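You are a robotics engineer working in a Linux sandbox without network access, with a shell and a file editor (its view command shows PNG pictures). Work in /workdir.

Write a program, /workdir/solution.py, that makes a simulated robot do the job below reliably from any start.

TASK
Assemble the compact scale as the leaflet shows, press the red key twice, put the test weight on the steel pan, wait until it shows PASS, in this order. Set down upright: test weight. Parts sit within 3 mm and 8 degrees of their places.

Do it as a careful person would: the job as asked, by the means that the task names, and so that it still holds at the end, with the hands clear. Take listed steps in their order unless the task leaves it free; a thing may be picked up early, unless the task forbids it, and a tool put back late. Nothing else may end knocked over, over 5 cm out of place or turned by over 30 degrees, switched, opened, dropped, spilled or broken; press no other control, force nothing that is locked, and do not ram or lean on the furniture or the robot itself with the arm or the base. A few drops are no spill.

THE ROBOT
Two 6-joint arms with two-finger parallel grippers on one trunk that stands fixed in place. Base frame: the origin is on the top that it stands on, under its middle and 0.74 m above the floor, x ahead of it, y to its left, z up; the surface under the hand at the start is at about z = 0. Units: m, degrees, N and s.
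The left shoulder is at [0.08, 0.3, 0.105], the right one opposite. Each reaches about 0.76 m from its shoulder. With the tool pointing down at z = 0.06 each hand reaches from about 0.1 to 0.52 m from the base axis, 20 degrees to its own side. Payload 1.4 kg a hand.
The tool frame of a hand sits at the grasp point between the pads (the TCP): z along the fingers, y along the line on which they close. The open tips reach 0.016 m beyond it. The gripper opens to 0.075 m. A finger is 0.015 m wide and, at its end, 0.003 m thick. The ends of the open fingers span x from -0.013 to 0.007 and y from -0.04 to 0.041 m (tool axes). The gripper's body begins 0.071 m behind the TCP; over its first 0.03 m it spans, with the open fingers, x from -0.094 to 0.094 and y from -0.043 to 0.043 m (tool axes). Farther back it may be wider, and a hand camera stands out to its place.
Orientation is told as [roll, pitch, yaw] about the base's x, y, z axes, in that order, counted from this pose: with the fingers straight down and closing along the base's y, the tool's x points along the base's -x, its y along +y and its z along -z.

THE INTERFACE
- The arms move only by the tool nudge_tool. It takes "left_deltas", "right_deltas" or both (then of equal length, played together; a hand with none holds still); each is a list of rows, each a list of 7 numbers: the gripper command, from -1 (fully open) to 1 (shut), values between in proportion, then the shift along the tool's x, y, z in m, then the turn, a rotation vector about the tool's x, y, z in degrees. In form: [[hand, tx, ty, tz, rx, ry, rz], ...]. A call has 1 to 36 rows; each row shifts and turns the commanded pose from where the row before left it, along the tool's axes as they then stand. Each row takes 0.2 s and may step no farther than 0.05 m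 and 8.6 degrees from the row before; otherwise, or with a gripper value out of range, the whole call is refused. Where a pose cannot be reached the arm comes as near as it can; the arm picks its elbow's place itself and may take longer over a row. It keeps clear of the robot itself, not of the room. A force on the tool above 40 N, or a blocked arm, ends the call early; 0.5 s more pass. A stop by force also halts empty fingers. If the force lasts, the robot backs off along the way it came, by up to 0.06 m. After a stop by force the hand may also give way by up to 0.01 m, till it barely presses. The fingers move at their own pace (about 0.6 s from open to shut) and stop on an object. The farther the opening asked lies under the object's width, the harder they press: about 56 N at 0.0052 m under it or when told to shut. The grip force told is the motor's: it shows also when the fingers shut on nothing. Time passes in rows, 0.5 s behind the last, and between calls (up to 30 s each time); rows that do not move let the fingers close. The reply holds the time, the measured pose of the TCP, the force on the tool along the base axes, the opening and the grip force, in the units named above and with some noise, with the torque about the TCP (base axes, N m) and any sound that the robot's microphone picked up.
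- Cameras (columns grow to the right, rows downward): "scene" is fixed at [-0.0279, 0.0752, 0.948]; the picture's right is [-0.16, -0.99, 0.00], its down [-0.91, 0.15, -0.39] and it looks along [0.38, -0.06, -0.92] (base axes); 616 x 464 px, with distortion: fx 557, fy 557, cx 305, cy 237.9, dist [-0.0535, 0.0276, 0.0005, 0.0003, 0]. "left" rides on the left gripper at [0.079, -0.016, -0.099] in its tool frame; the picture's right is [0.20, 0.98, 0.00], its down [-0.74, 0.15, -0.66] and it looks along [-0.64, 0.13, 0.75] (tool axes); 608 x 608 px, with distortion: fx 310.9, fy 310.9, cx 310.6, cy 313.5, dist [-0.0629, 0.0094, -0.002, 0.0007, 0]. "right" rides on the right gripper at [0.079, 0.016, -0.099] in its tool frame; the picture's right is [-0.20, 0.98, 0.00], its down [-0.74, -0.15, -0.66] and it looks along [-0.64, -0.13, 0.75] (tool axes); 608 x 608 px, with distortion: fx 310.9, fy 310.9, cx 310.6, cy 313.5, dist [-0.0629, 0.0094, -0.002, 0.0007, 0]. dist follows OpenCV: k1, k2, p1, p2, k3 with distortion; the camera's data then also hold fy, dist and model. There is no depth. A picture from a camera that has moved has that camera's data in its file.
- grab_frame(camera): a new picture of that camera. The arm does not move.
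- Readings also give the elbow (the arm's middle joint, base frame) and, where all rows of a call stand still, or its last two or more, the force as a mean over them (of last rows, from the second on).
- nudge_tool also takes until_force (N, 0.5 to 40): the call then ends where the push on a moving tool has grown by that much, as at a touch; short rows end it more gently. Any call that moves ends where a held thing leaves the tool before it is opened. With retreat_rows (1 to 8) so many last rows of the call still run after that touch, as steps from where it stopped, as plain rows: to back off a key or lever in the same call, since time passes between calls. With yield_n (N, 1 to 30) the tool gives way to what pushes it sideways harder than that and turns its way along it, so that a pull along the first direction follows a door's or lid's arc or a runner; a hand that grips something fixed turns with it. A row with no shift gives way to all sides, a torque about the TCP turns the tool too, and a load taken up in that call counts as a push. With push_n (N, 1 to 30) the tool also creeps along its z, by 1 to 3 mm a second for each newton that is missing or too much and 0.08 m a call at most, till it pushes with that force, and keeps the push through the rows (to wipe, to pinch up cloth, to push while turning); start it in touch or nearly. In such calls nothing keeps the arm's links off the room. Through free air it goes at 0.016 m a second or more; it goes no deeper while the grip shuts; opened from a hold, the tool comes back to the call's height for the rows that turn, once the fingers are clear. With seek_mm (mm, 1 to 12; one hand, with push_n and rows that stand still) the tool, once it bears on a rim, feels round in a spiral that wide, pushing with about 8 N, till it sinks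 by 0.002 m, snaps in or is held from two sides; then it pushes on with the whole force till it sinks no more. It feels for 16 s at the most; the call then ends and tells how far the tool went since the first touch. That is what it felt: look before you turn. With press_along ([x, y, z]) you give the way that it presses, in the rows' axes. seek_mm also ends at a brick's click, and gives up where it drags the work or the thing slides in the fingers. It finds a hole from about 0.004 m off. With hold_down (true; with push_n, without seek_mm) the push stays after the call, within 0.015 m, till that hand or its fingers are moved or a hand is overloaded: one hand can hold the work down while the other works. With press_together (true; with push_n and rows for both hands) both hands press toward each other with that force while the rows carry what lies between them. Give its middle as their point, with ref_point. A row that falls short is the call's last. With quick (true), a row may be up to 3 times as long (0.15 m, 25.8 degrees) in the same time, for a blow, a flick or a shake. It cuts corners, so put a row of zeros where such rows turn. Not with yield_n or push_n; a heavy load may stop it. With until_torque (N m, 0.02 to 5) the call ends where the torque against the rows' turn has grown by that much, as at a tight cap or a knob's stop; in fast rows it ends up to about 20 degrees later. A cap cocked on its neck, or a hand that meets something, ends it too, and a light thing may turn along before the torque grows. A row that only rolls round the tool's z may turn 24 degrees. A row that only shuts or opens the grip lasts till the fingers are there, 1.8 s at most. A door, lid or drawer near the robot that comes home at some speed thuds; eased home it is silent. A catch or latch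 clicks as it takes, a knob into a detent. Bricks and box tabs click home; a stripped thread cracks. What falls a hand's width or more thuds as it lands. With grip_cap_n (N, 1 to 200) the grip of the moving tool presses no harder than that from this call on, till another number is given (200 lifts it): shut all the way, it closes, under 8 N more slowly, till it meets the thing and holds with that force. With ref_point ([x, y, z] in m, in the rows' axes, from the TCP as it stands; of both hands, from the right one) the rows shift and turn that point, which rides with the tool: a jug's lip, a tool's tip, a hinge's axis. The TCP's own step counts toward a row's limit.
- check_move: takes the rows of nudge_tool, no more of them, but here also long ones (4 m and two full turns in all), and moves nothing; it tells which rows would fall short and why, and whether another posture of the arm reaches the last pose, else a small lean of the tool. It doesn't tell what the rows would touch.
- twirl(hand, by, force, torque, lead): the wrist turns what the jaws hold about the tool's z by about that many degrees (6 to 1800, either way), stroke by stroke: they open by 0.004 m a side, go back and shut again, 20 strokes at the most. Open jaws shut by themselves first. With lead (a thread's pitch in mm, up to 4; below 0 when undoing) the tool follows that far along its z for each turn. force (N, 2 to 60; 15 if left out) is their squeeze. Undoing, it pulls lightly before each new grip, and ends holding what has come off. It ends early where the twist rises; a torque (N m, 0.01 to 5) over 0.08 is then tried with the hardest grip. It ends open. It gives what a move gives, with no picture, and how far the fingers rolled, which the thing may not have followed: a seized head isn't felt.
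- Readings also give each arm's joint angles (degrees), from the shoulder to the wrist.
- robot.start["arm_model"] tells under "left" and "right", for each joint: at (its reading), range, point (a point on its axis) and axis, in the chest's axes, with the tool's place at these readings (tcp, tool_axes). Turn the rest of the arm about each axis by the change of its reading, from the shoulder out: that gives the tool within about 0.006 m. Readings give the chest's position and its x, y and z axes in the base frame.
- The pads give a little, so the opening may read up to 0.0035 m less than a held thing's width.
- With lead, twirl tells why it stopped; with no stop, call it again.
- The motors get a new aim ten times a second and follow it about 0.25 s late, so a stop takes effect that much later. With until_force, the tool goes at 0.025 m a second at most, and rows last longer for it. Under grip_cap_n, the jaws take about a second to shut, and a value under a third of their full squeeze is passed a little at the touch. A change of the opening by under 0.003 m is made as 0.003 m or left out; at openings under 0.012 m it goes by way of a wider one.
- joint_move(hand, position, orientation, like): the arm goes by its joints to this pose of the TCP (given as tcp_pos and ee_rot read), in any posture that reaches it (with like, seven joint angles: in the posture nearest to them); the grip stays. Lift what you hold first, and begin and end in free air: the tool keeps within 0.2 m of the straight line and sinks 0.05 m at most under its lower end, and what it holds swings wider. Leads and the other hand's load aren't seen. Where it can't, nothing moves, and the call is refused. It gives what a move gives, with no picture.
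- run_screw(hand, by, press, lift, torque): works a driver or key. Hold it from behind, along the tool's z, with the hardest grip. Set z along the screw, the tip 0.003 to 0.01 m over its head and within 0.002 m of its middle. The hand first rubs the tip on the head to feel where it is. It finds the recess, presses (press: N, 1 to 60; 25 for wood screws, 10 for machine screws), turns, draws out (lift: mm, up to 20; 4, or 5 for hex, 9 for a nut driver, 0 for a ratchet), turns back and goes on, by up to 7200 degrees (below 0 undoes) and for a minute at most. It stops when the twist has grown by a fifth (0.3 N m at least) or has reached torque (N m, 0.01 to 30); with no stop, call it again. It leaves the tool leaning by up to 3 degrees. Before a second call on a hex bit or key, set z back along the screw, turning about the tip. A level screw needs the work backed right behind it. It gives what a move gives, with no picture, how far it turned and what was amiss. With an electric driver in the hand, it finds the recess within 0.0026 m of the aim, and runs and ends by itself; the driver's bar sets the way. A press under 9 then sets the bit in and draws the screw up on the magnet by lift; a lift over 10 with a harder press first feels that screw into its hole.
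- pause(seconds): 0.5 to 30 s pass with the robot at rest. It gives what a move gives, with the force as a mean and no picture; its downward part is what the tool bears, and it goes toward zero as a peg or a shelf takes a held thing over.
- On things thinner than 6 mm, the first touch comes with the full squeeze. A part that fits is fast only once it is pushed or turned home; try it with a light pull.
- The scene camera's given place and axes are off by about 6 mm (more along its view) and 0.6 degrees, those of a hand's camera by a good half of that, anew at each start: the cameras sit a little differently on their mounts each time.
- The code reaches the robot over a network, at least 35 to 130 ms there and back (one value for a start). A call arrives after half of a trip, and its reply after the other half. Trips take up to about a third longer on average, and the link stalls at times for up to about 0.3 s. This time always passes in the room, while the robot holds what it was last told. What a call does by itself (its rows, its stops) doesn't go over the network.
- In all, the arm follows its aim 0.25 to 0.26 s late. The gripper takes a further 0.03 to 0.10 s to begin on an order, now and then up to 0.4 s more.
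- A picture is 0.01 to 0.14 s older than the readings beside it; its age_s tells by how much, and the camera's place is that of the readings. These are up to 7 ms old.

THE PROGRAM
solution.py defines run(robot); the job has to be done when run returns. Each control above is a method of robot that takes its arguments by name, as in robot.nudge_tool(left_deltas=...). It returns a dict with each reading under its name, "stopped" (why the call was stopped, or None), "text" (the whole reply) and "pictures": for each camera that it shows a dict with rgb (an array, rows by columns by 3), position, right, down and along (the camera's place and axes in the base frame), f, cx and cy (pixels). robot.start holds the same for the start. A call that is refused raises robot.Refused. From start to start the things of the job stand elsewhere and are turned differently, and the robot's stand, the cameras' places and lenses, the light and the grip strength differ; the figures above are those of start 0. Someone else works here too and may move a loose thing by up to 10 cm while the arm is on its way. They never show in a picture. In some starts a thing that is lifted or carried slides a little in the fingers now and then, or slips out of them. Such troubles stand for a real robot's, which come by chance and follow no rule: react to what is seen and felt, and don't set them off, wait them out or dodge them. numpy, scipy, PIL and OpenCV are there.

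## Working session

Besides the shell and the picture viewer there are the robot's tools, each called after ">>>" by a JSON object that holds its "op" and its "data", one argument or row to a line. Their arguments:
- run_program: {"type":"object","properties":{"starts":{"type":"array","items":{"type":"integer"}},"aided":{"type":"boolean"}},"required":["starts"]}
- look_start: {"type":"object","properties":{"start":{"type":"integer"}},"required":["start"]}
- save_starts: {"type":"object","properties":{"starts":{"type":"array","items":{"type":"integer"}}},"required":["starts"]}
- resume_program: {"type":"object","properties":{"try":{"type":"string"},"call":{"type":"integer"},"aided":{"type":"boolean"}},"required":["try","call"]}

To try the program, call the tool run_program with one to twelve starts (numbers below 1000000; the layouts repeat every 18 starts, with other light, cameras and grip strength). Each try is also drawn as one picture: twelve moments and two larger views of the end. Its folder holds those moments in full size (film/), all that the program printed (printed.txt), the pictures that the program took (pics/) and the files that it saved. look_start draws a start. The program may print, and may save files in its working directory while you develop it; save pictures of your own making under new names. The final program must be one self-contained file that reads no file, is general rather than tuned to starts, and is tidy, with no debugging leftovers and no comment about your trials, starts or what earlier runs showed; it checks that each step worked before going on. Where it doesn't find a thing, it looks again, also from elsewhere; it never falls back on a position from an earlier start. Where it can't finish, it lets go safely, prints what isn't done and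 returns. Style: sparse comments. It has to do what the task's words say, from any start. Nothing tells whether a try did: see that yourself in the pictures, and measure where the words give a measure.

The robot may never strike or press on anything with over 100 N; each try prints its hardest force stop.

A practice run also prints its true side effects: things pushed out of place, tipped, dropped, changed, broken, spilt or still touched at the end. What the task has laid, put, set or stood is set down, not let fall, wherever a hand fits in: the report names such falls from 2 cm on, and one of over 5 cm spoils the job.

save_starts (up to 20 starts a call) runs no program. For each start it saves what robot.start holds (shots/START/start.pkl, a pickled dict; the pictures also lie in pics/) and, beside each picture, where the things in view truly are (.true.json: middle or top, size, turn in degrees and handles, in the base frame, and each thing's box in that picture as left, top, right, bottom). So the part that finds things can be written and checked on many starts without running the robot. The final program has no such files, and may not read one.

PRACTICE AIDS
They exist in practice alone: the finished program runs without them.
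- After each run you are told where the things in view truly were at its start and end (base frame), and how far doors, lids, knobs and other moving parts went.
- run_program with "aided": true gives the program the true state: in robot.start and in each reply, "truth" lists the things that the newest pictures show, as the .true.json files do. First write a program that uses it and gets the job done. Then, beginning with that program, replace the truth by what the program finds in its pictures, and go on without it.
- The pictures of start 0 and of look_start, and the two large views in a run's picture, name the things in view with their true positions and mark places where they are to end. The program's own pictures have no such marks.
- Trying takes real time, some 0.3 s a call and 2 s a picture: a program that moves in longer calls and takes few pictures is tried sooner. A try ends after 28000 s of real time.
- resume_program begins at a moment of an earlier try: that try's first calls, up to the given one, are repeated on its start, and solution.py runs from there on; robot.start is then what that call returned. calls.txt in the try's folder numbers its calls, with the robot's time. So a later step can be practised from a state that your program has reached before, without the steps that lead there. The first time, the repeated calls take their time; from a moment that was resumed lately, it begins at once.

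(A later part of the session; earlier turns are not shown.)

```bash
cd /workdir; cat src/p4_models.py src/p5_arm.py
```

```text
# ---------------------------------------------------------------- the things of the job
# The world frame has the base's axes and lies on the table under the middle of the scale.

def chamfered(x, y, a, b, low, high, edge):
    return np.vstack([solid(rectangle(x, y, a, b), low, high - edge), solid(rectangle(x, y, a - edge, b - edge), high)])


BOARD, DECK = 9 * MM, 30 * MM
SCALE = Shape([], [
    (solid(rectangle(0, 0, 97.65, 51.66, 2.6), 30), LIGHT),
    *[(solid(rectangle(x, 5.64, 4.96, 9.19), 30), BLUE) for x in (56.5, 79.5)],
    *[(solid(rectangle(x, -8.4, 4.96, 4.85), 30), -BLUE) for x in (56.5, 79.5)],
    (solid(rectangle(-73.5, 16, 15.4, 28.9, 1.5), 30, 30.6), -LIGHT),
    (solid(rectangle(-73.5, 16, 12.04, 26.05), 30.6), LIGHT + YELLOW),
    (solid(rectangle(-63, -34, 7.46, 12.03, 3), 30.5, 33.5), RED),
    (solid(rectangle(-86, -34, 7.46, 12.03, 3), 30.5, 33.5), -LIGHT),
    *[(chamfered(x, y, 3, 3, 30, 35.3, 1), -LIGHT) for x in (-39, 31) for y in (-23.5, 23.5)],
    *[(solid(rectangle(68, y, 21, 1.57), 30, 42.6), -LIGHT) for y in (-27.19, 27.19)]])

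SITE = Shape([], SCALE.marks + [(solid(rectangle(0, 0, 135.25, 260.3), 9), GREEN)])
KEY, DISPLAY = np.array([[-63, -34, 33.5], [-73.5, 16, 30.6]]) * MM
PEGS = [solid(rectangle(x, y, 2, 2), 9, 18) for x in (-93, -75, -49, -31) for y in (110, 145)]
PEGS += [solid(rectangle(-65, -125, 4.5, 4.5), 9, 23), solid(rectangle(0, 0, 111, 34), 9, 17),
         solid(rectangle(0, 0, 61, 65), 9, 17)]
PLANK = solid(rectangle(0, 0, 135, 260), 0, 9)
BODY = solid(rectangle(0, 0, 103, 57, 8), 9, 30)
FITTINGS = [corners for corners, _ in SCALE.marks[7:]]
FITTINGS += [solid(circle(10) + [-4, 0], 30, 39), solid(rectangle(-4, 0, 4.5, 4.5), 30, 50)]
FITTINGS += [solid(rectangle(x, y, 1.6, 2.2), 30, 38) for x in (47.6, 65.4, 70.6, 88.4) for y in (-18, 18)]
LEAFLET = [solid(rectangle(300 + z / 5, 0, 148 - z / 5, 290), 0, z + 12) for z in range(0, 265, 12)]
# The robot's own post and feet, in its base frame.
STAND = [solid(circle(60), 0, 25), solid(circle(50), 0, 600), *[solid(rectangle(60, y, 40, 102), 0, 20) for y in (-300, 300)],
         *[solid(circle(58) + [66, y], 0, 150) for y in (-300, 300)]]


class Kind:
    """A sort of part. Its frame has z along its axis, and starts at its foot (a battery's middle)."""

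    def __init__(self, name, shape, holds, turns, force=40, squeeze=1.0, body=None, rests=("standing",), least=0.55, weight=0.0):
        self.name, self.shape, self.rests, self.least = name, shape, rests, least
        self.force, self.squeeze, self.weight = force, squeeze, weight
        self.solids = body or [corners for corners, _ in shape.solids]
        self.corners = np.vstack(self.solids)
        self.middle = (self.corners.max(0) + self.corners.min(0)) / 2
        spans = [np.linspace(a, b, int((b - a) / 0.008) + 2) for a, b in zip(self.corners.min(0), self.corners.max(0))]
        self.points = np.stack(np.meshgrid(*spans), -1).reshape(-1, 3)
        self.round = turns > 2
        if self.round:
            self.points[:, :2] *= np.minimum(1, spans[0][-1] / (norm(self.points[:, :2]) + 1e-9))[:, None]
        self.twins = np.array([turn(Z * angle) for angle in np.arange(turns) * 2 * np.pi / turns])
        self.grasps, self.widths, self.costs = (np.array(a) for a in zip(*holds))


def holds(across, width, point, pitches, cost=0.0, upward=Z, leeway=45):
    """Grasps that close along `across` with the ends of the pads round the point (mm).

    A forward pitch brings the camera over the part, from where it judges the part's place best.
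    """
    upright = np.c_[np.cross(across, -upward), across, -upward]
    return [(pose(upright @ rot(Y * pitch * DEG), np.array(point) * MM) @ shift(-PAD), width * MM,
             cost + ((pitch - 16) / leeway) ** 2) for pitch in pitches]


def hoop(inner, outer, height, count=12):
    arcs = circle(1, 3 * count)
    arcs = [np.roll(arcs, -3 * k, 0)[:4] for k in range(count)]
    return [solid(np.vstack([outer * arc, inner * arc[::3]]), 0, height) for arc in arcs]


def painted(colour, solids):
    return Shape([(corners, colour) for corners in solids])


PAD = np.array([0.5, 0, 12.5]) * MM
PITCHES = range(-32, 33, 8)
BATTERY = Kind(
    "battery",
    Shape([(lathe((6.9, -24.15), (6.9, 9.8)), BLUE), (lathe((6.9, 9.8), (6.9, 23.2)), -BLUE)],
          [(lathe((6.9, -24.15)), -BLUE), (lathe((6.9, 23.2)), BLUE)], layered=True, sleeve=True),
    [hold for across in (X, -X) for hold in holds(across, 14, (0, -0.5, 0), PITCHES, upward=Y, leeway=22)],
    turns=48, body=[lathe((7, -25), (7, 25))], rests=("lying",))
COVER = Kind(
    "battery cover", painted(DARK, [solid(rectangle(0, 0, 31.2, 24.3, 1), 0, 18.3)]),
    holds(Y, 49, (0, 0, 9), PITCHES) + holds(X, 63, (0, 0, 9), PITCHES, 1.0), turns=2)
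LEVEL = Kind(
    "bubble level", Shape([(lathe((7.2, 0), (7.6, 0.6), (7.6, 14), (7.1, 14.6)), YELLOW)], [(lathe((6.6, 14.8)), LIME)]),
    holds(Y, 16, (0, 0, 11), PITCHES) + holds(Y, 16, (0, 0, 8), (-64, -56, -48, 48, 56, 64)),
    turns=24, body=[lathe((8, 0), (8, 15))], rests=("standing", "lying"))
SEAL = Kind(
    "dust seal", painted(RED, hoop(11, 15, 8.6)), holds(Y, 30, (0, 0, 5.5), range(-40, 41, 8)), turns=24,
    squeeze=2.6 * MM)
GUARD = Kind(
    "pan guard",
    painted(BLUE, [solid(wall, 0, 17.8) for s in (-1, 1)
                   for wall in (rectangle(s * 28.45, 0, 1.35, 41.4), rectangle(0, s * 40.05, 29.8, 1.35))]),
    [hold for y in (0, -10, 10) for hold in holds(X, 60, (0, y, 10), PITCHES, abs(y) / 20)], turns=2, force=25)
SUPPORT = Kind(
    "pan support",
    painted(DARK, [solid(rectangle(0, 0, 7.9, 7.9), 0, 13.6), solid(rectangle(0, 0, 6.2, 30), 5.5, 12.7),
                   *[chamfered(0, y, 22.1, 3.9, 4.5, 13.7, 1.4) for y in (-29.7, 29.7)]]),
    holds(X, 16, (0, 0, 8), PITCHES[1:-1]) + holds(X, 16, (0, 0, 11), PITCHES[1:-1], 1.0) + holds(Y, 67, (0, 0, 10), PITCHES, 2.0)
    + [hold for y in (-30, 30) for hold in holds(X, 44, (0, y, 10), PITCHES, 3.0)], turns=2)
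PAN = Kind(
    "steel pan", painted(ANY, [solid(rectangle(0, 0, 24.4, 35.9, 0.5), 10)]), holds(X, 49, (0, 0, 8), PITCHES) + holds(X, 49, (0, 0, 9.5), PITCHES, 1.0),
    turns=2, force=25, body=[solid(rectangle(0, 0, 24.5, 36), 0, 10)], least=0.65)
WEIGHT = Kind(
    "test weight",
    Shape([(lathe((18, 0), (18.8, 1), (18.8, 49)), ANY), (lathe((18.8, 49), (14.5, 52.5)), ANY),
           (lathe((13.5, 57), (16.4, 60), (16.4, 63.5), (13.3, 66)), ANY)], layered=True),
    holds(Y, 38, (0, 0, 33), PITCHES) + [(shift(G[:3, 2] * 5 * MM) @ G, width, cost) for G, width, cost in
                                         holds(Y, 38, (0, 0, 30), (-64, -58, -52, -46, 46, 52, 58, 64))],
    turns=24, force=200, rests=("standing", "lying"), least=0.4, weight=4.9)
TOUCH = Kind("red key", painted(RED, [lathe((1, 0))]), holds(Y, 0, (0, 0, 8), PITCHES), turns=24)

# A seat has the pushes that take a part home; they end at the snap, if it has one.
Seat = namedtuple("Seat", "kind pose pushes snaps")
CROSSWISE = rot(Z * np.pi / 2)
FIRM = (5, 8, 12, 16, 21, 27)
ASSEMBLY = [
    Seat(BATTERY, pose(rot(X * np.pi / 2), [0.0795, -0.0004, 0.037]), FIRM, True),
    Seat(BATTERY, pose(rot(X * np.pi / 2), [0.0565, -0.0004, 0.037]), FIRM, True),
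    Seat(COVER, pose(CROSSWISE, [0.068, 0, DECK]), FIRM, True),
    Seat(LEVEL, shift([-0.022, -0.042, 0.0245]), (4, 9), False),
    Seat(SEAL, shift([-0.004, 0, DECK]), (2,), False),
    Seat(GUARD, pose(CROSSWISE, [-0.004, 0, DECK]), (4,), False),
    Seat(SUPPORT, pose(CROSSWISE, [-0.004, 0, 0.0395]), FIRM, True),
    Seat(PAN, pose(CROSSWISE, [-0.004, 0, 0.0455]), (3,), False)]
WEIGHING = Seat(WEIGHT, shift([-0.004, 0, 0.0555]), (2,), False)

# A finger's sections from its tip up: z, its back edge in x, its front edge, its thickness.
FINGER = np.array([[16, -3.5, 4.5, 2.3], [11, -7, 7, 3.2], [0, -15, 7, 5.3], [-12, -24, 7, 7.6],
                   [-36, -44, 7, 18], [-48, -65, 7, 24], [-58, -94, 7, 29], [-72, -94, 7, 35]])


def finger(width, heights):
    """Corners of one finger's sections at the given heights."""
    back, front, thick = (np.interp(-np.asarray(heights), -FINGER[:, 0], FINGER[:, k]) for k in (1, 2, 3))
    corners = [np.c_[x, y + width / 2 / MM, heights] for x in (back, front) for y in (0 * thick, thick)]
    return np.stack(corners, 1) * MM


def gripper(width):
    """Convex solids of a hand in its tool frame."""
    sections = finger(width, FINGER[:, 0])
    pieces = [sections[a:b].reshape(-1, 3) for a, b in ((0, 4), (3, 5), (4, 8))]
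    return pieces + [p * [1, -1, 1] for p in pieces] + [solid(rectangle(-43, 0, 51, 51), -70, -95)]


def skin(width, side):
    """Points all over a hand and its camera, in its tool frame."""
    heights = [16, 13, 10, 6, 2, -3, -8, -14, -21, -28, -36, -43, -50, -58]
    points = []
    for back, outer_back, front, outer_front in finger(width, heights):
        count = int((front - back)[0] / (3 * MM + (0.016 - back[2]) / 7)) + 2
        points += [np.linspace(back, front, count), np.linspace(outer_back, outer_front, count)]
    points = np.vstack(points)
    camera = 16 if side == "right" else -16
    rest = [solid(rectangle(x, 0, 0, y), -70, -92) for x in (-97, -43, 10) for y in (0, 25, 52, 36 + width / 2 / MM)]
    rest += [solid(circle(r, 8) + [x, y], *z) for r, x, y, z in (
        (33, -44, 0, (-120, -150)), (55, -44, 0, (-170, -200)), (0, 79, camera, (-92,)),
        (20, 81, camera, (-90,)), (32, 86, camera, (-102, -130)))]
    return np.unique(np.vstack([points, points * [1, -1, 1], *rest]), axis=0)


# ---------------------------------------------------------------- one arm

class Arm:
    """Moves an arm in the world frame, and learns its errors from pictures of the scale."""

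    STICTION = np.array([0.18, 0.32, 0.24, 0.27, 0.2, 0.2]) * DEG
    FINE = np.array([0.05, 0.05, 0.06, 0.1, 0.1, 0.25]) * DEG
    STIFFNESS = np.array([80.0, 80.0, 80.0, 10.0, 10.0, 10.0])
    SAG = np.array([0.0, 0.06, 0.08, 0.24, 0.8, 0.0]) * DEG
    BACKLASH = 0.125 * DEG
    OPEN = 75 * MM
    # Doubt about the joint offsets, the camera's mount and the arm's foot.
    DOUBT = np.r_[np.array([0.5, 1, 1, 3, 1.5, 3, 0.3, 0.3, 0.3]) * DEG, np.array([4, 4, 6]) * MM,
                  np.array([0.8, 0.8, 1.5]) * DEG, np.array([25, 20, 4]) * MM]

    def __init__(self, robot, side, base):
        self.robot, self.side = robot, side
        start = robot.start
        self.chain = Chain(start["arm_model"][side], np.array(start["chest position"]))
        self.foot = base @ shift(self.chain.points[0])
        self.errors = np.zeros(18)
        self.sightings = []
        self.fix = np.eye(4)
        self.slack, self.load, self.opening, self.parked = 0.0, 0.0, self.OPEN, True
        self.q, self.unsure, self.heard = None, 10.0, ""
        self.read(start)
        self.aim, self.rest = self.q.copy(), self.q.copy()
        self.mount = inv(self.chain.forward(self.q)) @ View(start["pictures"][side]).pose

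    @property
    def base(self):
        return self.foot @ exp(self.errors[12:]) @ shift(-self.chain.points[0])

    @property
    def camera(self):
        return self.mount @ exp(self.errors[6:12])

    @property
    def tool(self):
        return self.fix @ self.place(self.q + self.play(self.q))

    def play(self, q):
        """What backlash and weight add to the readings q."""
        M, points, axes = self.chain.frames(q)
        lever = move(M, [-0.02, 0, -0.11]) - points + self.load / 4.9 * (M[:3, 3] - points)
        return self.SAG * (np.cross(lever, -9.81 * Z) * axes).sum(1) + np.eye(6)[0] * self.slack

    def place(self, q):
        return self.base @ self.chain.forward(q + self.errors[:6])

    def joints(self, M):
        """Joint readings that put the tool at the pose or poses M."""
        return self.chain.solve(inv(self.fix @ self.base) @ M) - self.errors[:6]

    def track(self, q):
        if self.q is not None:
            self.slack = np.clip(self.slack - (q - self.q)[0], -self.BACKLASH, self.BACKLASH)
        self.q = q

    def read(self, reply):
        self.reply = reply  #dbg
        R = Rotation.from_euler("xyz", reply[self.side + "_ee_rot"], degrees=True).as_matrix() @ DOWN
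        q = self.chain.solve(pose(R, reply[self.side + "_tcp_pos"]))
        self.track(q if np.isfinite(q).all() else np.delete(reply[self.side + "_joint angles"], 2) * DEG)
        self.width = reply[self.side + "_width"]

    def rows(self, way, pace):
        """Rows that lead from the present aim through the joint angles in way, in the steps that the robot resolves."""
        rows, q = [], self.aim
        M = self.chain.forward(q)
        for goal in np.clip(way, self.chain.low + 0.3 * DEG, self.chain.high - 0.3 * DEG):
            d = log(inv(M) @ self.chain.forward(goal))
            count = int(max(norm(d[3:]) / 0.03, norm(d[:3]) / (6 * DEG), np.abs(goal - q).max() / (6 * DEG)) / pace) + 1
            for between in np.linspace(q, goal, count + 1)[1:]:
                d = log(inv(M) @ self.chain.forward(between))
                turning, shifting = np.round(d[:3] / DEG, 1), np.round(d[3:], 4)
                M = M @ exp(np.r_[turning * DEG, shifting])
                rows.append([float(a) for a in (1 - 2 * self.opening / self.OPEN, *shifting, *turning)])
            q = goal
        return rows

    def allows(self, way):
        """Whether the robot itself is out of the way."""
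        rows = self.rows(way, 1.0)
        if len(rows) > 36:
            rows = self.rows(way, len(rows) / max(35 - len(way), 1))
        return "fall short" not in self.robot.check_move(**{self.side + "_deltas": rows[:36]})["text"]

    def run(self, way, pace=1.0, free=True, **options):
        """Goes through the joint angles in way; tells whether nothing ended the move early."""
        rows, expected = self.rows(way, pace), self.q
        self.unsure += 0.3 + np.abs(way[-1] - self.q).max() / (5 * DEG)
        for goal in way:
            self.track(expected)
            expected = np.clip(expected, goal - self.STICTION, goal + self.STICTION)
        for first in range(0, len(rows), 36):
            reply = self.robot.nudge_tool(**{self.side + "_deltas": rows[first:first + 36]}, **options)
            self.heard += str(reply.get("heard", ""))
            if reply["stopped"] or any("out of reach" in key for key in reply):
                self.read(reply)
                self.aim, self.unsure = self.q.copy(), 10.0
                return False
        self.read(reply)
        # In free air the readings show where the command has really got to.
        trust = free * self.unsure / (self.unsure + 1)
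        self.aim = np.clip(way[-1], self.chain.low, self.chain.high) + trust * (self.q - expected)
        self.unsure *= 1 - trust
        return True

    def grip(self, opening, **options):
        self.opening = min(opening, self.OPEN)
        self.run([self.aim], free=False, **options)

    def target(self, M):
        q = self.joints(M)
        if not np.isfinite(q).all():
            raise Failed("the %s arm cannot reach" % self.side)
        return q - self.play(q)

    def glide(self, *stops, pace=0.2, free=True):
        """Goes straight from stop to stop. Joints that have to move are led by their friction, the others left slack."""
        way = []
        for start, end in zip((self.tool, *stops), stops):
            d = log(inv(start) @ end)
            way += [self.target(start @ exp(share * d)) for share in np.linspace(0, 1, int(norm(d[3:]) / 0.008) + 2)[1:]]
        change = way[-1] - self.q
        lead = np.where(np.abs(change) > self.FINE, np.sign(change) * self.STICTION, 0.3 * (self.aim - self.q))
        return self.run([q + lead for q in [self.q] + way + way[-1:]], pace, free)

    def descend(self, M, sideways, upward):
        """Comes down to M, from above so that the joints' friction is known; tells whether it is within the limits."""
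        for _ in range(4):
            off = (self.tool - M)[:3, 3]
            if off[2] < 1.5 * MM + norm(off[:2]):
                self.glide(shift(7 * MM * Z) @ M, pace=0.4)
            self.glide(M)
            off, turned = (self.tool - M)[:3, 3], log(self.tool @ inv(M))[:3]
            note("   align", off / MM, turned / DEG)  #dbg
            if norm(off[:2]) < sideways and abs(off[2]) < upward and norm(turned) < 1.5 * DEG:
                return True
        return False

    def push(self, force, depth=0.0):
        """Presses down with the pads on what lies that far under them."""
        _, points, axes = self.chain.frames(self.q + self.errors[:6])
        torques = (np.cross(move(inv(self.base) @ self.tool, PAD) - points, -force * Z) * axes).sum(1)
        lead = np.clip(self.aim - self.q, -self.STICTION, self.STICTION) + torques / self.STIFFNESS
        return self.run([self.target(shift(-depth * Z) @ self.tool) + lead] * 2, 0.3, free=False)

    def look(self):
        view = View(self.robot.grab_frame(camera=self.side)["pictures"][self.side])
        q = self.chain.solve(view.pose @ inv(self.mount))
        if np.isfinite(q).all():
            self.track(q)
        view.arm, view.joints, view.pose = self, self.q + self.play(self.q), self.tool @ self.camera
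        return view.without([move(self.tool, corners) for corners in gripper(self.width)], 3)

    def predict(self, joints):
        """The camera's pose, its twist for each of the arm's errors, and the noise that remains."""
        tool, points, axes = self.chain.frames(joints + self.errors[:6])
        base = self.base
        camera = base @ tool @ self.camera
        J = np.c_[adjoint(base) @ np.vstack([axes.T, np.cross(points, axes).T]), adjoint(camera),
                  adjoint(base @ shift(self.chain.points[0]))]
        A = adjoint(base @ tool)
        return camera, J, A @ spread(0.07, 0.3) @ A.T

    def calibrate(self):
        """Fits the arm's errors to all sightings of the scale."""
        for _ in range(3):
            normal = np.diag(self.DOUBT ** -2.0)
            pull = -normal @ self.errors
            for joints, camera, doubt in self.sightings:
                predicted, J, noise = self.predict(joints)
                miss, weight = log(camera @ inv(predicted)), np.linalg.inv(doubt + noise)
                if len(self.sightings) > 4:
                    weight /= 1 + miss @ weight @ miss / 40
                normal, pull = normal + J.T @ weight @ J, pull + J.T @ weight @ miss
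            self.errors = self.errors + np.linalg.solve(normal, pull)
        self.doubt = np.linalg.inv(normal)

    def register(self, view, covering=()):
        """Finds the scale in a fresh view, and corrects the view and the arm by it."""
        if not self.sightings:
            self.calibrate()
        clear = view.without(covering)
        _, J, noise = self.predict(view.joints)
        doubt = 4 * (J @ self.doubt @ J.T + noise)
        found = fit(SITE, [clear], np.eye(4), doubt, (5, 4, 3, 2, 2))
        if found.score < 0.75 and len(self.sightings) < 5:
            guesses = np.random.default_rng(0).multivariate_normal(np.zeros(6), doubt / 3, 100)
            tries = [fit(SCALE, [clear], M, doubt + spread(1, 5), (12, 10, 8, 6, 6, 4, 4, 3, 2, 2))
                     for _, M in clear.scan(SCALE, map(exp, guesses), 45, 3.0)[:4]]
            found = max(tries + [found], key=lambda result: result.score)
        view.score = found.score
        if found.score < (0.75 if len(self.sightings) < 5 else 0.6) or found.count < 60:
            return False
        view.pose = inv(found.pose) @ view.pose
        self.sightings.append((view.joints, view.pose, np.linalg.inv(found.information + np.linalg.inv(spread(3, 10)))))
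        self.calibrate()
        self.fix = view.pose @ inv(self.predict(view.joints)[0])
        return True
```

```bash
cd /workdir; cat src/p6_terrain.py src/p7_find.py src/p8_plan.py
```

```text
# ---------------------------------------------------------------- free space

class Terrain:
    """Heights of all that stands on the table, in cells of one millimetre."""

    CORNER, CELLS = np.array([-0.5, -0.7]), (900, 1400)
    WIDENINGS = (1, 3, 9)

    def __init__(self, solids):
        self.heights = np.zeros(self.CELLS, np.float32)
        for corners in sorted(solids, key=lambda c: c[:, 2].max()):
            hull = cv2.convexHull(((corners[:, :2] - self.CORNER)[:, ::-1] * 8 / MM).round().astype(np.int32))
            cv2.fillConvexPoly(self.heights, hull, float(corners[:, 2].max()), cv2.LINE_8, 3)
        self.widened = [cv2.dilate(self.heights, disc(r)) for r in self.WIDENINGS]

    def cells(self, points):
        index = np.clip((points[..., :2] - self.CORNER) / MM + 0.5, 0, np.array(self.CELLS) - 1).astype(int)
        return index[..., 0], index[..., 1]

    def gaps(self, poses, points):
        """For each pose and each widening, how high the lowest of the points stays."""
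        gaps = [np.zeros((0, len(self.widened)))]
        for first in range(0, len(poses), 500):
            M = poses[first:first + 500]
            placed = points @ M[:, :3, :3].transpose(0, 2, 1) + M[:, None, :3, 3]
            cells = self.cells(placed)
            gaps.append(np.stack([(placed[..., 2] - heights[cells]).min(1) for heights in self.widened], 1))
        return np.vstack(gaps)

    def risk(self, poses, points):
        gaps = self.gaps(poses, points)
        return np.where((gaps[:, 0] < 0.3 * MM) | (gaps[:, 2] < -0.07), np.inf, (gaps[:, 1:] < 0.3 * MM) @ [2.0, 0.7])


def disc(radius):
    return cv2.getStructuringElement(cv2.MORPH_ELLIPSE, (2 * radius + 1, 2 * radius + 1))


def leanings(tilts, step):
    """Rotations by the given angles about level axes, all round."""
    axes = circle(1, 360 // step)
    return [np.eye(3)] + [rot([*axis * tilt * DEG, 0]) for tilt in tilts for axis in axes]


def strain(arm, tools):
    """How near its limits the arm is at each tool pose; infinite out of reach."""
    q = arm.joints(tools)
    margin = arm.chain.margin(q) / DEG
    stretch = np.nan_to_num(q[..., 2] / DEG)
    return np.where((margin > 2) & (stretch > 22), np.maximum(0, 1 - margin / 10) + np.maximum(0, 2.2 - stretch / 30), np.inf)


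def raised(arm, M, height):
    """Joint angles above the pose M, leaning outward and drawing in no more than needed."""
    out = unit((M[:3, 3] - arm.foot[:3, 3]) * [1, 1, 0])
    options = sorted(itertools.product(range(0, 45, 4), np.arange(0, 0.15, 0.02)), key=lambda o: o[0] + 250 * o[1])
    tools = np.array([pose(rot(np.cross(out, Z) * lean * DEG) @ M[:3, :3], M[:3, 3] + height * Z - pull * out)
                      for lean, pull in options])
    q = arm.joints(tools)
    good = np.flatnonzero(arm.chain.margin(q) > 1.5 * DEG)
    return q[good[0]] if len(good) else None


def route(arm, goal, terrain, points):
    """Joint angles that lead to the goal with the tool's points well above the terrain, or None."""
    start = arm.tool
    needed = min(15 * MM, *terrain.gaps(np.array([start, goal]), points)[:, 2] - 3 * MM)
    low = min(start[2, 3], goal[2, 3])
    for detour, rise in itertools.product((0, 0.03, 0.07), (0, 0.025, 0.05, 0.08, 0.12)):
        stops = [shift(X * np.clip(-0.05 - M[0, 3], -detour, detour)) @ M for M in (start, goal)]
        way = [raised(arm, M, max(0, low + rise - M[2, 3])) for M in stops] + [arm.joints(goal)]
        if any(q is None for q in way):
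            continue
        path = [np.linspace(a, b, int(np.abs(b - a).max() / DEG / 1.2) + 2) for a, b in zip([arm.q] + way, way)]
        up, along, down = (terrain.gaps(np.array([arm.fix @ arm.place(q) for q in leg]), points).min(0) for leg in path)
        if min(up[1], down[1]) >= needed and along[2] >= max(needed, 10 * MM) and arm.allows(way):
            return way
    return None


def vantages(arm, point, distance, terrain, earlier=(), slant=15):
    """Tool poses, best first, from which the camera sees the point from a new direction."""
    ray = arm.camera[:3, :3] @ unit(np.array([0, -0.42, 1]))
    R = np.array([lean @ rot(Z * yaw * DEG) @ DOWN for lean in leanings((15, 30), 45) for yaw in range(0, 360, 20)])
    sights = R @ ray
    tools = np.tile(np.eye(4), (len(R), 1, 1))
    tools[:, :3, :3], tools[:, :3, 3] = R, point - distance * sights - R @ arm.camera[:3, 3]
    cost = strain(arm, tools) + ((np.arccos(-sights[:, 2]) / DEG - slant) / 12) ** 2 + 5 * (1 + R[:, 2, 2])
    cost += np.nan_to_num(np.abs(arm.joints(tools) - arm.q).max(1)) / 2
    for view in earlier:
        apart = np.arccos(np.clip(sights @ unit(point - view.pose[:3, 3]), -1, 1))
        turned = np.arccos(np.clip(R @ arm.camera[:3, 0] @ view.pose[:3, 0], -1, 1))
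        cost += 6 * np.maximum(0, 1 - apart / (45 * DEG)) + 2 * np.maximum(0, 1 - turned / (60 * DEG))
    cost[terrain.gaps(tools, skin(arm.opening, arm.side))[:, 2] < 12 * MM] = np.inf
    return [tools[k] for k in np.argsort(cost)[:40:4] if np.isfinite(cost[k])]


# ---------------------------------------------------------------- finding parts

SURE = 0.8
CELL = 2 * MM
GRID = np.stack(np.meshgrid(np.arange(-0.32, 0.165, CELL), np.arange(-0.46, 0.46, CELL), indexing="ij"), -1)
OVERHEAD = View(dict(rgb=np.zeros((200, 200, 3)), f=2000.0, cx=100, cy=100, right=X, down=-Y, along=-Z, position=2 * Z))


def find_scale(view):
    """The scale's pose in the base frame, from the scene camera."""
    poses = [pose(rot(Z * yaw * DEG), [x, y, 0]) for x in (0.28, 0.38) for y in (-0.15, 0, 0.15) for yaw in (-4, 0, 4)]
    tries = [fit(SCALE, [view], M, spread(1, 10), (4, 3, 3, 2, 2)) for _, M in view.scan(SCALE, poses, 45, 1.5)[:3]]
    return max(tries, key=merit)


def floor(points):
    """Height of the board or the table."""
    return BOARD * (np.abs(points[..., :2]) < [0.135, 0.26]).all(-1)


GROUND = cv2.GaussianBlur(floor(GRID), (0, 0), 5)


def attitudes(kind, rest, step):
    """The part at rest on the plane z = 0 with its middle over the origin, turned all ways."""
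    tipped = rot(Y * np.pi / 2) if rest == "lying" else np.eye(3)
    M = pose(tipped, -tipped @ kind.middle)
    M = shift(-move(M, kind.corners)[:, 2].min() * Z) @ M
    return [turn(Z * yaw * DEG) @ M for yaw in range(0, 360 if rest == "lying" else 1 if kind.round else 180, step)]


def unsigned(normals):
    return normals ** 2 / (np.abs(normals) + 1e-9)


def edge_map(views, heights, colour):
    """Outward normals, as complex numbers, of the outlines that the views agree on.

    A view sees the foot of a wall that faces it, and the top of one that faces away.
    """
    total, weights = np.zeros(GRID.shape[:2], complex), np.ones(GRID.shape[:2])
    for view, (height, facing) in itertools.product(views, zip(heights, (1, -1))):
        points = np.dstack([GRID, GROUND + height])
        pixels, sight = view.project(points), view.pose[:3, 3] - points
        seen = cv2.erode((view.shows(pixels) & (norm(view.flatten(points)[0]) < 1.5)).astype(np.uint8), disc(2))
        weight = seen * sight[..., 2] ** 3 / norm(sight) ** 5
        image = view.sample(pixels, cv2.GaussianBlur(view.image, (0, 0), 1.0))
        fall = -(cv2.Sobel(image, -1, 0, 1) + 1j * cv2.Sobel(image, -1, 1, 0)) / 4
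        if colour.any():
            fall = fall @ colour
            fall *= facing * (fall * np.conj(sight @ [1, 1j, 0])).real > 0
        else:
            fall = unsigned(fall @ np.c_[LIGHT, GREEN]).sum(-1)
        total += weight * fall / (np.abs(fall) + 15)
        weights += weight / 2
    return total / weights


def template(kind, M):
    """What edge_map shows of a part at the pose M. A lying mirror shows streaks along its axis."""
    colour, kernel = kind.shape.solids[0][1], np.zeros((61, 61), complex)
    for slim in (1, 0.7, 0.4) if abs(M[2, 2]) < 0.5 and not colour.any() else (1,):
        edges = OVERHEAD.edges(Shape([(c * [slim, slim, 1], tint) for c, tint in kind.shape.solids]), M, 1.0)
        normals = edges.normals @ [1, -1j]
        normals = normals * np.sign(edges.colours @ colour) if colour.any() else unsigned(normals)
        cells = (move(M, edges.points)[:, :2] / CELL).round().astype(int) + 30
        np.add.at(kernel, tuple(cells.T), normals / len(cells))
    return kernel


def suspects(kind, views, rest, count):
    """Poses at which the part's outline from above best matches the views."""
    poses = attitudes(kind, rest, 10)
    heights = move(poses[0], kind.shape.solids[0][0])[:, 2]
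    heights = [heights.mean()] * 2 if rest == "lying" else [heights.min(), heights.max()]
    field = edge_map(views, heights, kind.shape.solids[0][1])
    responses = np.array([sum(cv2.filter2D(np.float32(part(field)), -1, np.float32(part(kernel)))
                              for part in (np.real, np.imag)) for kernel in (template(kind, M) for M in poses)])
    best = cv2.GaussianBlur(responses.max(0), (0, 0), 0.8)
    peaks = np.argwhere((best == cv2.dilate(best, disc(5))) & (best > 0.05))
    return [shift([*GRID[i, j], 0]) @ poses[responses[:, i, j].argmax()]
            for i, j in sorted(peaks, key=lambda peak: -best[tuple(peak)])[:count]]


def restings(kind, M):
    """Ways in which a part that is seen from above like M may rest on the board, the table or both."""
    middle, corners = move(M, kind.middle), move(M, kind.corners)
    heights = floor(corners)
    poses = [shift(Z * height) @ M for height in np.unique(heights)[::-1]]
    if len(poses) > 1:
        beyond = np.abs(middle[:2]) - [0.135, 0.26]
        out = np.eye(3)[beyond.argmax()] * np.sign(middle[beyond.argmax()])
        overhang = ((corners - middle) @ out).max() + beyond.max()
        lean = rot(np.cross(Z, out) * np.arcsin(min(BOARD / max(overhang, MM), 0.6)))
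        edge = (middle - out * beyond.max()) * [1, 1, 0]
        poses.append(pose(lean, edge + BOARD * Z) @ shift(-edge) @ M)
    return poses


def clearest(views, kind, M, count):
    """The views that show most of the part, and largest."""
    points = move(M, kind.corners[::len(kind.corners) // 24 + 1])
    shown = np.array([view.shows(view.project(points)).mean() * (norm(view.flatten(points)[0]).max() < 1.5)
                      for view in views])
    sights = np.array([view.pose[:3, 3] for view in views]) - points.mean(0)
    merits = shown ** 2 * sights[:, 2] / norm(sights) ** 2 * (shown.max() > 0.55)
    return [views[k] for k in np.argsort(-merits)[:count] if merits[k] > 0.3 * merits.max()]


def measure(kind, views, M, radii=(8, 6, 5, 4, 3, 2, 2)):
    """Fits a resting part to the views."""
    about = adjoint(inv(M) @ shift(move(M, kind.middle)))
    return fit(kind.shape, views, M, about @ spread([4, 4, 8], [5, 5, 2.5]) @ about.T, radii)


def polish(kind, views, M):
    """Fits a resting part to the views, and where that is poor tries the neighbourhood too."""
    best, before = measure(kind, views, M), 0.0
    while before + 0.03 < best.score < SURE:
        before, middle = best.score, move(best.pose, kind.middle)
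        steps = [shift([*step, 0]) for step in circle(9 * MM, 8)]
        if "lying" in kind.rests:
            steps.append(shift(middle) @ turn(Z * np.pi) @ shift(-middle))
        best = max([best] + [measure(kind, views, step @ best.pose) for step in steps], key=merit)
    return best


def merit(found):
    return found.score * min(1.0, found.count / 40)


def detect(kind, views, hints=(), count=8):
    """The best fit of the kind anywhere in the views, or None; hints are poses to be tried first."""
    results = sorted((measure(kind, clearest(views, kind, M, 4), M) for M in hints), key=merit, reverse=True)
    if results and merit(results[0]) > SURE:
        return results[0]
    for rest in kind.rests:
        for seen in suspects(kind, views, rest, count):
            middle = move(seen, kind.middle)
            for quarter in range(4 if rest == "lying" and kind is not BATTERY else 1):
                for M in restings(kind, shift(middle) @ turn(Z * quarter * np.pi / 2) @ shift(-middle) @ seen):
                    results.append(measure(kind, clearest(views, kind, M, 4), M))
            if max(map(merit, results)) > SURE:
                break
        results.sort(key=merit, reverse=True)
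        if results and merit(results[0]) > SURE:
            return results[0]
    best = max((polish(kind, clearest(views, kind, r.pose, 4), r.pose) for r in results[:3]), key=merit, default=None)
    return best if best and merit(best) > kind.least else None


GLYPHS = {"": "", "adef": "C", "abcefg": "A", "def": "L", "abefg": "P", "acdfg": "S", "abcdef": "O"}
SEGMENTS = dict(a=(5.8, 0), b=(2.9, -2.35), c=(-2.9, -2.35), d=(-5.8, 0), e=(-2.9, 2.35), f=(2.9, 2.35), g=(0, 0))


def read_display(view):
    """The four seven-segment characters on the display; 5 reads as S and 0 as O."""
    darkness = []
    for cell, (x, y) in itertools.product(range(4), SEGMENTS.values()):
        along, across = (X * 1.5, Y) if y else (Y * 0.8, X)
        grid = np.linspace(-1, 1, 7)[:, None, None] * along + np.linspace(-1.8, 1.8, 13)[:, None] * across
        pixels = view.project((grid + [x - 75.6, y + 18.05 - 7.48 * cell, 30.6]) * MM)
        if not view.shows(pixels).all():
            return None
        profile = view.sample(pixels).mean((0, 2))
        darkness.append(1 - profile[4:9].min() / min(profile[:4].max(), profile[9:].max()))
    lit = np.reshape(darkness, (4, 7)) > max(0.04, 0.3 * np.sort(darkness)[-6])
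    return "".join(GLYPHS.get("".join(itertools.compress(SEGMENTS, cell)), "?") for cell in lit)


# ---------------------------------------------------------------- planning

Move = namedtuple("Move", "cost arm tool width goal place staged")
REACHING, LEAVING = 14 * MM, 6 * MM


def grasp_costs(arm, kind, M, terrain, grasps, widths, spare):
    """For each grasp, the cost of the best way to have it on a part at pose M, and that tool pose."""
    tools = M @ kind.twins[:, None] @ grasps
    tilt = np.arccos(np.clip(-tools[..., 2, 2], -1, 1)) / DEG
    cost = np.where(tilt < 66, (tilt / 35) ** 2 + 8 * tools[..., 2, 1] ** 2, np.inf)
    cost += strain(arm, tools) + strain(arm, shift(35 * MM * Z) @ tools)
    for width in np.unique(widths):
        chosen = np.isfinite(cost) & (widths == width)
        cost[chosen] += terrain.risk(tools[chosen], skin(min(width + spare, arm.OPEN), arm.side))
    return cost.min(0), tools[cost.argmin(0), np.arange(len(grasps))]


def free_spots(kind, terrain, count=6):
    """Level places near the scale with room for the part and a hand."""
    grid = GRID[::3, ::3].reshape(-1, 2)
    grid = grid[(np.abs(grid[:, 1]) < 0.3) & (grid[:, 0] > -0.12)]
    room = np.maximum(*[cv2.distanceTransform(np.uint8(np.abs(terrain.heights - level) < MM), cv2.DIST_L2, 5)
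                        for level in (0, BOARD)])[terrain.cells(grid)] * MM
    room -= norm(kind.corners - kind.middle).max()
    merits, spots = np.where(room > 6 * MM, np.minimum(room, 0.025) - 0.06 * norm(grid), -np.inf), []
    while len(spots) < count and np.isfinite(merits.max()):
        spots.append(grid[merits.argmax()])
        merits[norm(grid - spots[-1]) < 0.08] = -np.inf
    return [np.r_[spot, floor(spot)] for spot in spots]


def stages(kind, M, terrain):
    """Pairs of a pose in which the part may be let go for a new grip, and the pose in which it comes to rest."""
    lean = 22 * DEG if kind is LEVEL and M[2, 2] < 0.7 else 0.0
    flat = attitudes(kind, kind.rests[0], 30)[0]
    for spot, yaw in itertools.product(free_spots(kind, terrain), range(0, 360, 30)):
        if yaw == 0 or lean or kind is BATTERY or not kind.round and yaw < 180:
            resting = pose(rot(Z * yaw * DEG), spot) @ flat
            leaning = resting @ turn(Y * lean)
            yield shift(Z * (spot[2] - move(leaning, kind.corners)[:, 2].min())) @ leaning, resting


def plan(arms, kind, M, seat, terrain):
    """Yields moves, best first, that take a part to its seat or to a place from where it can be."""
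    def costs(at, spare):
        return [grasp_costs(arm, kind, at, terrain, kind.grasps, kind.widths, spare) for arm in arms]

    def pairs(picks, places):
        return np.array([pick[0] + place[0] + kind.costs for pick, place in zip(picks, places)])

    def moves(total, goal, places):
        return [Move(total[a, g], arms[a], picks[a][1][g], kind.widths[g], goal, places[a][1][g], goal is not seat)
                for a, g in np.argwhere(np.isfinite(total))]

    picks, seatings = costs(M, REACHING), costs(seat, LEAVING)
    options = sorted(moves(pairs(picks, seatings), seat, seatings), key=lambda option: option.cost)
    while options and options[0].cost < 5:
        yield options.pop(0)
    for leaning, resting in stages(kind, M, terrain):
        rest = pairs(costs(resting, REACHING), seatings).min()
        if np.isfinite(rest):
            places = costs(leaning, REACHING)
            options += moves(pairs(picks, places) + rest + 2, leaning, places)
    yield from sorted(options, key=lambda option: option.cost)
```

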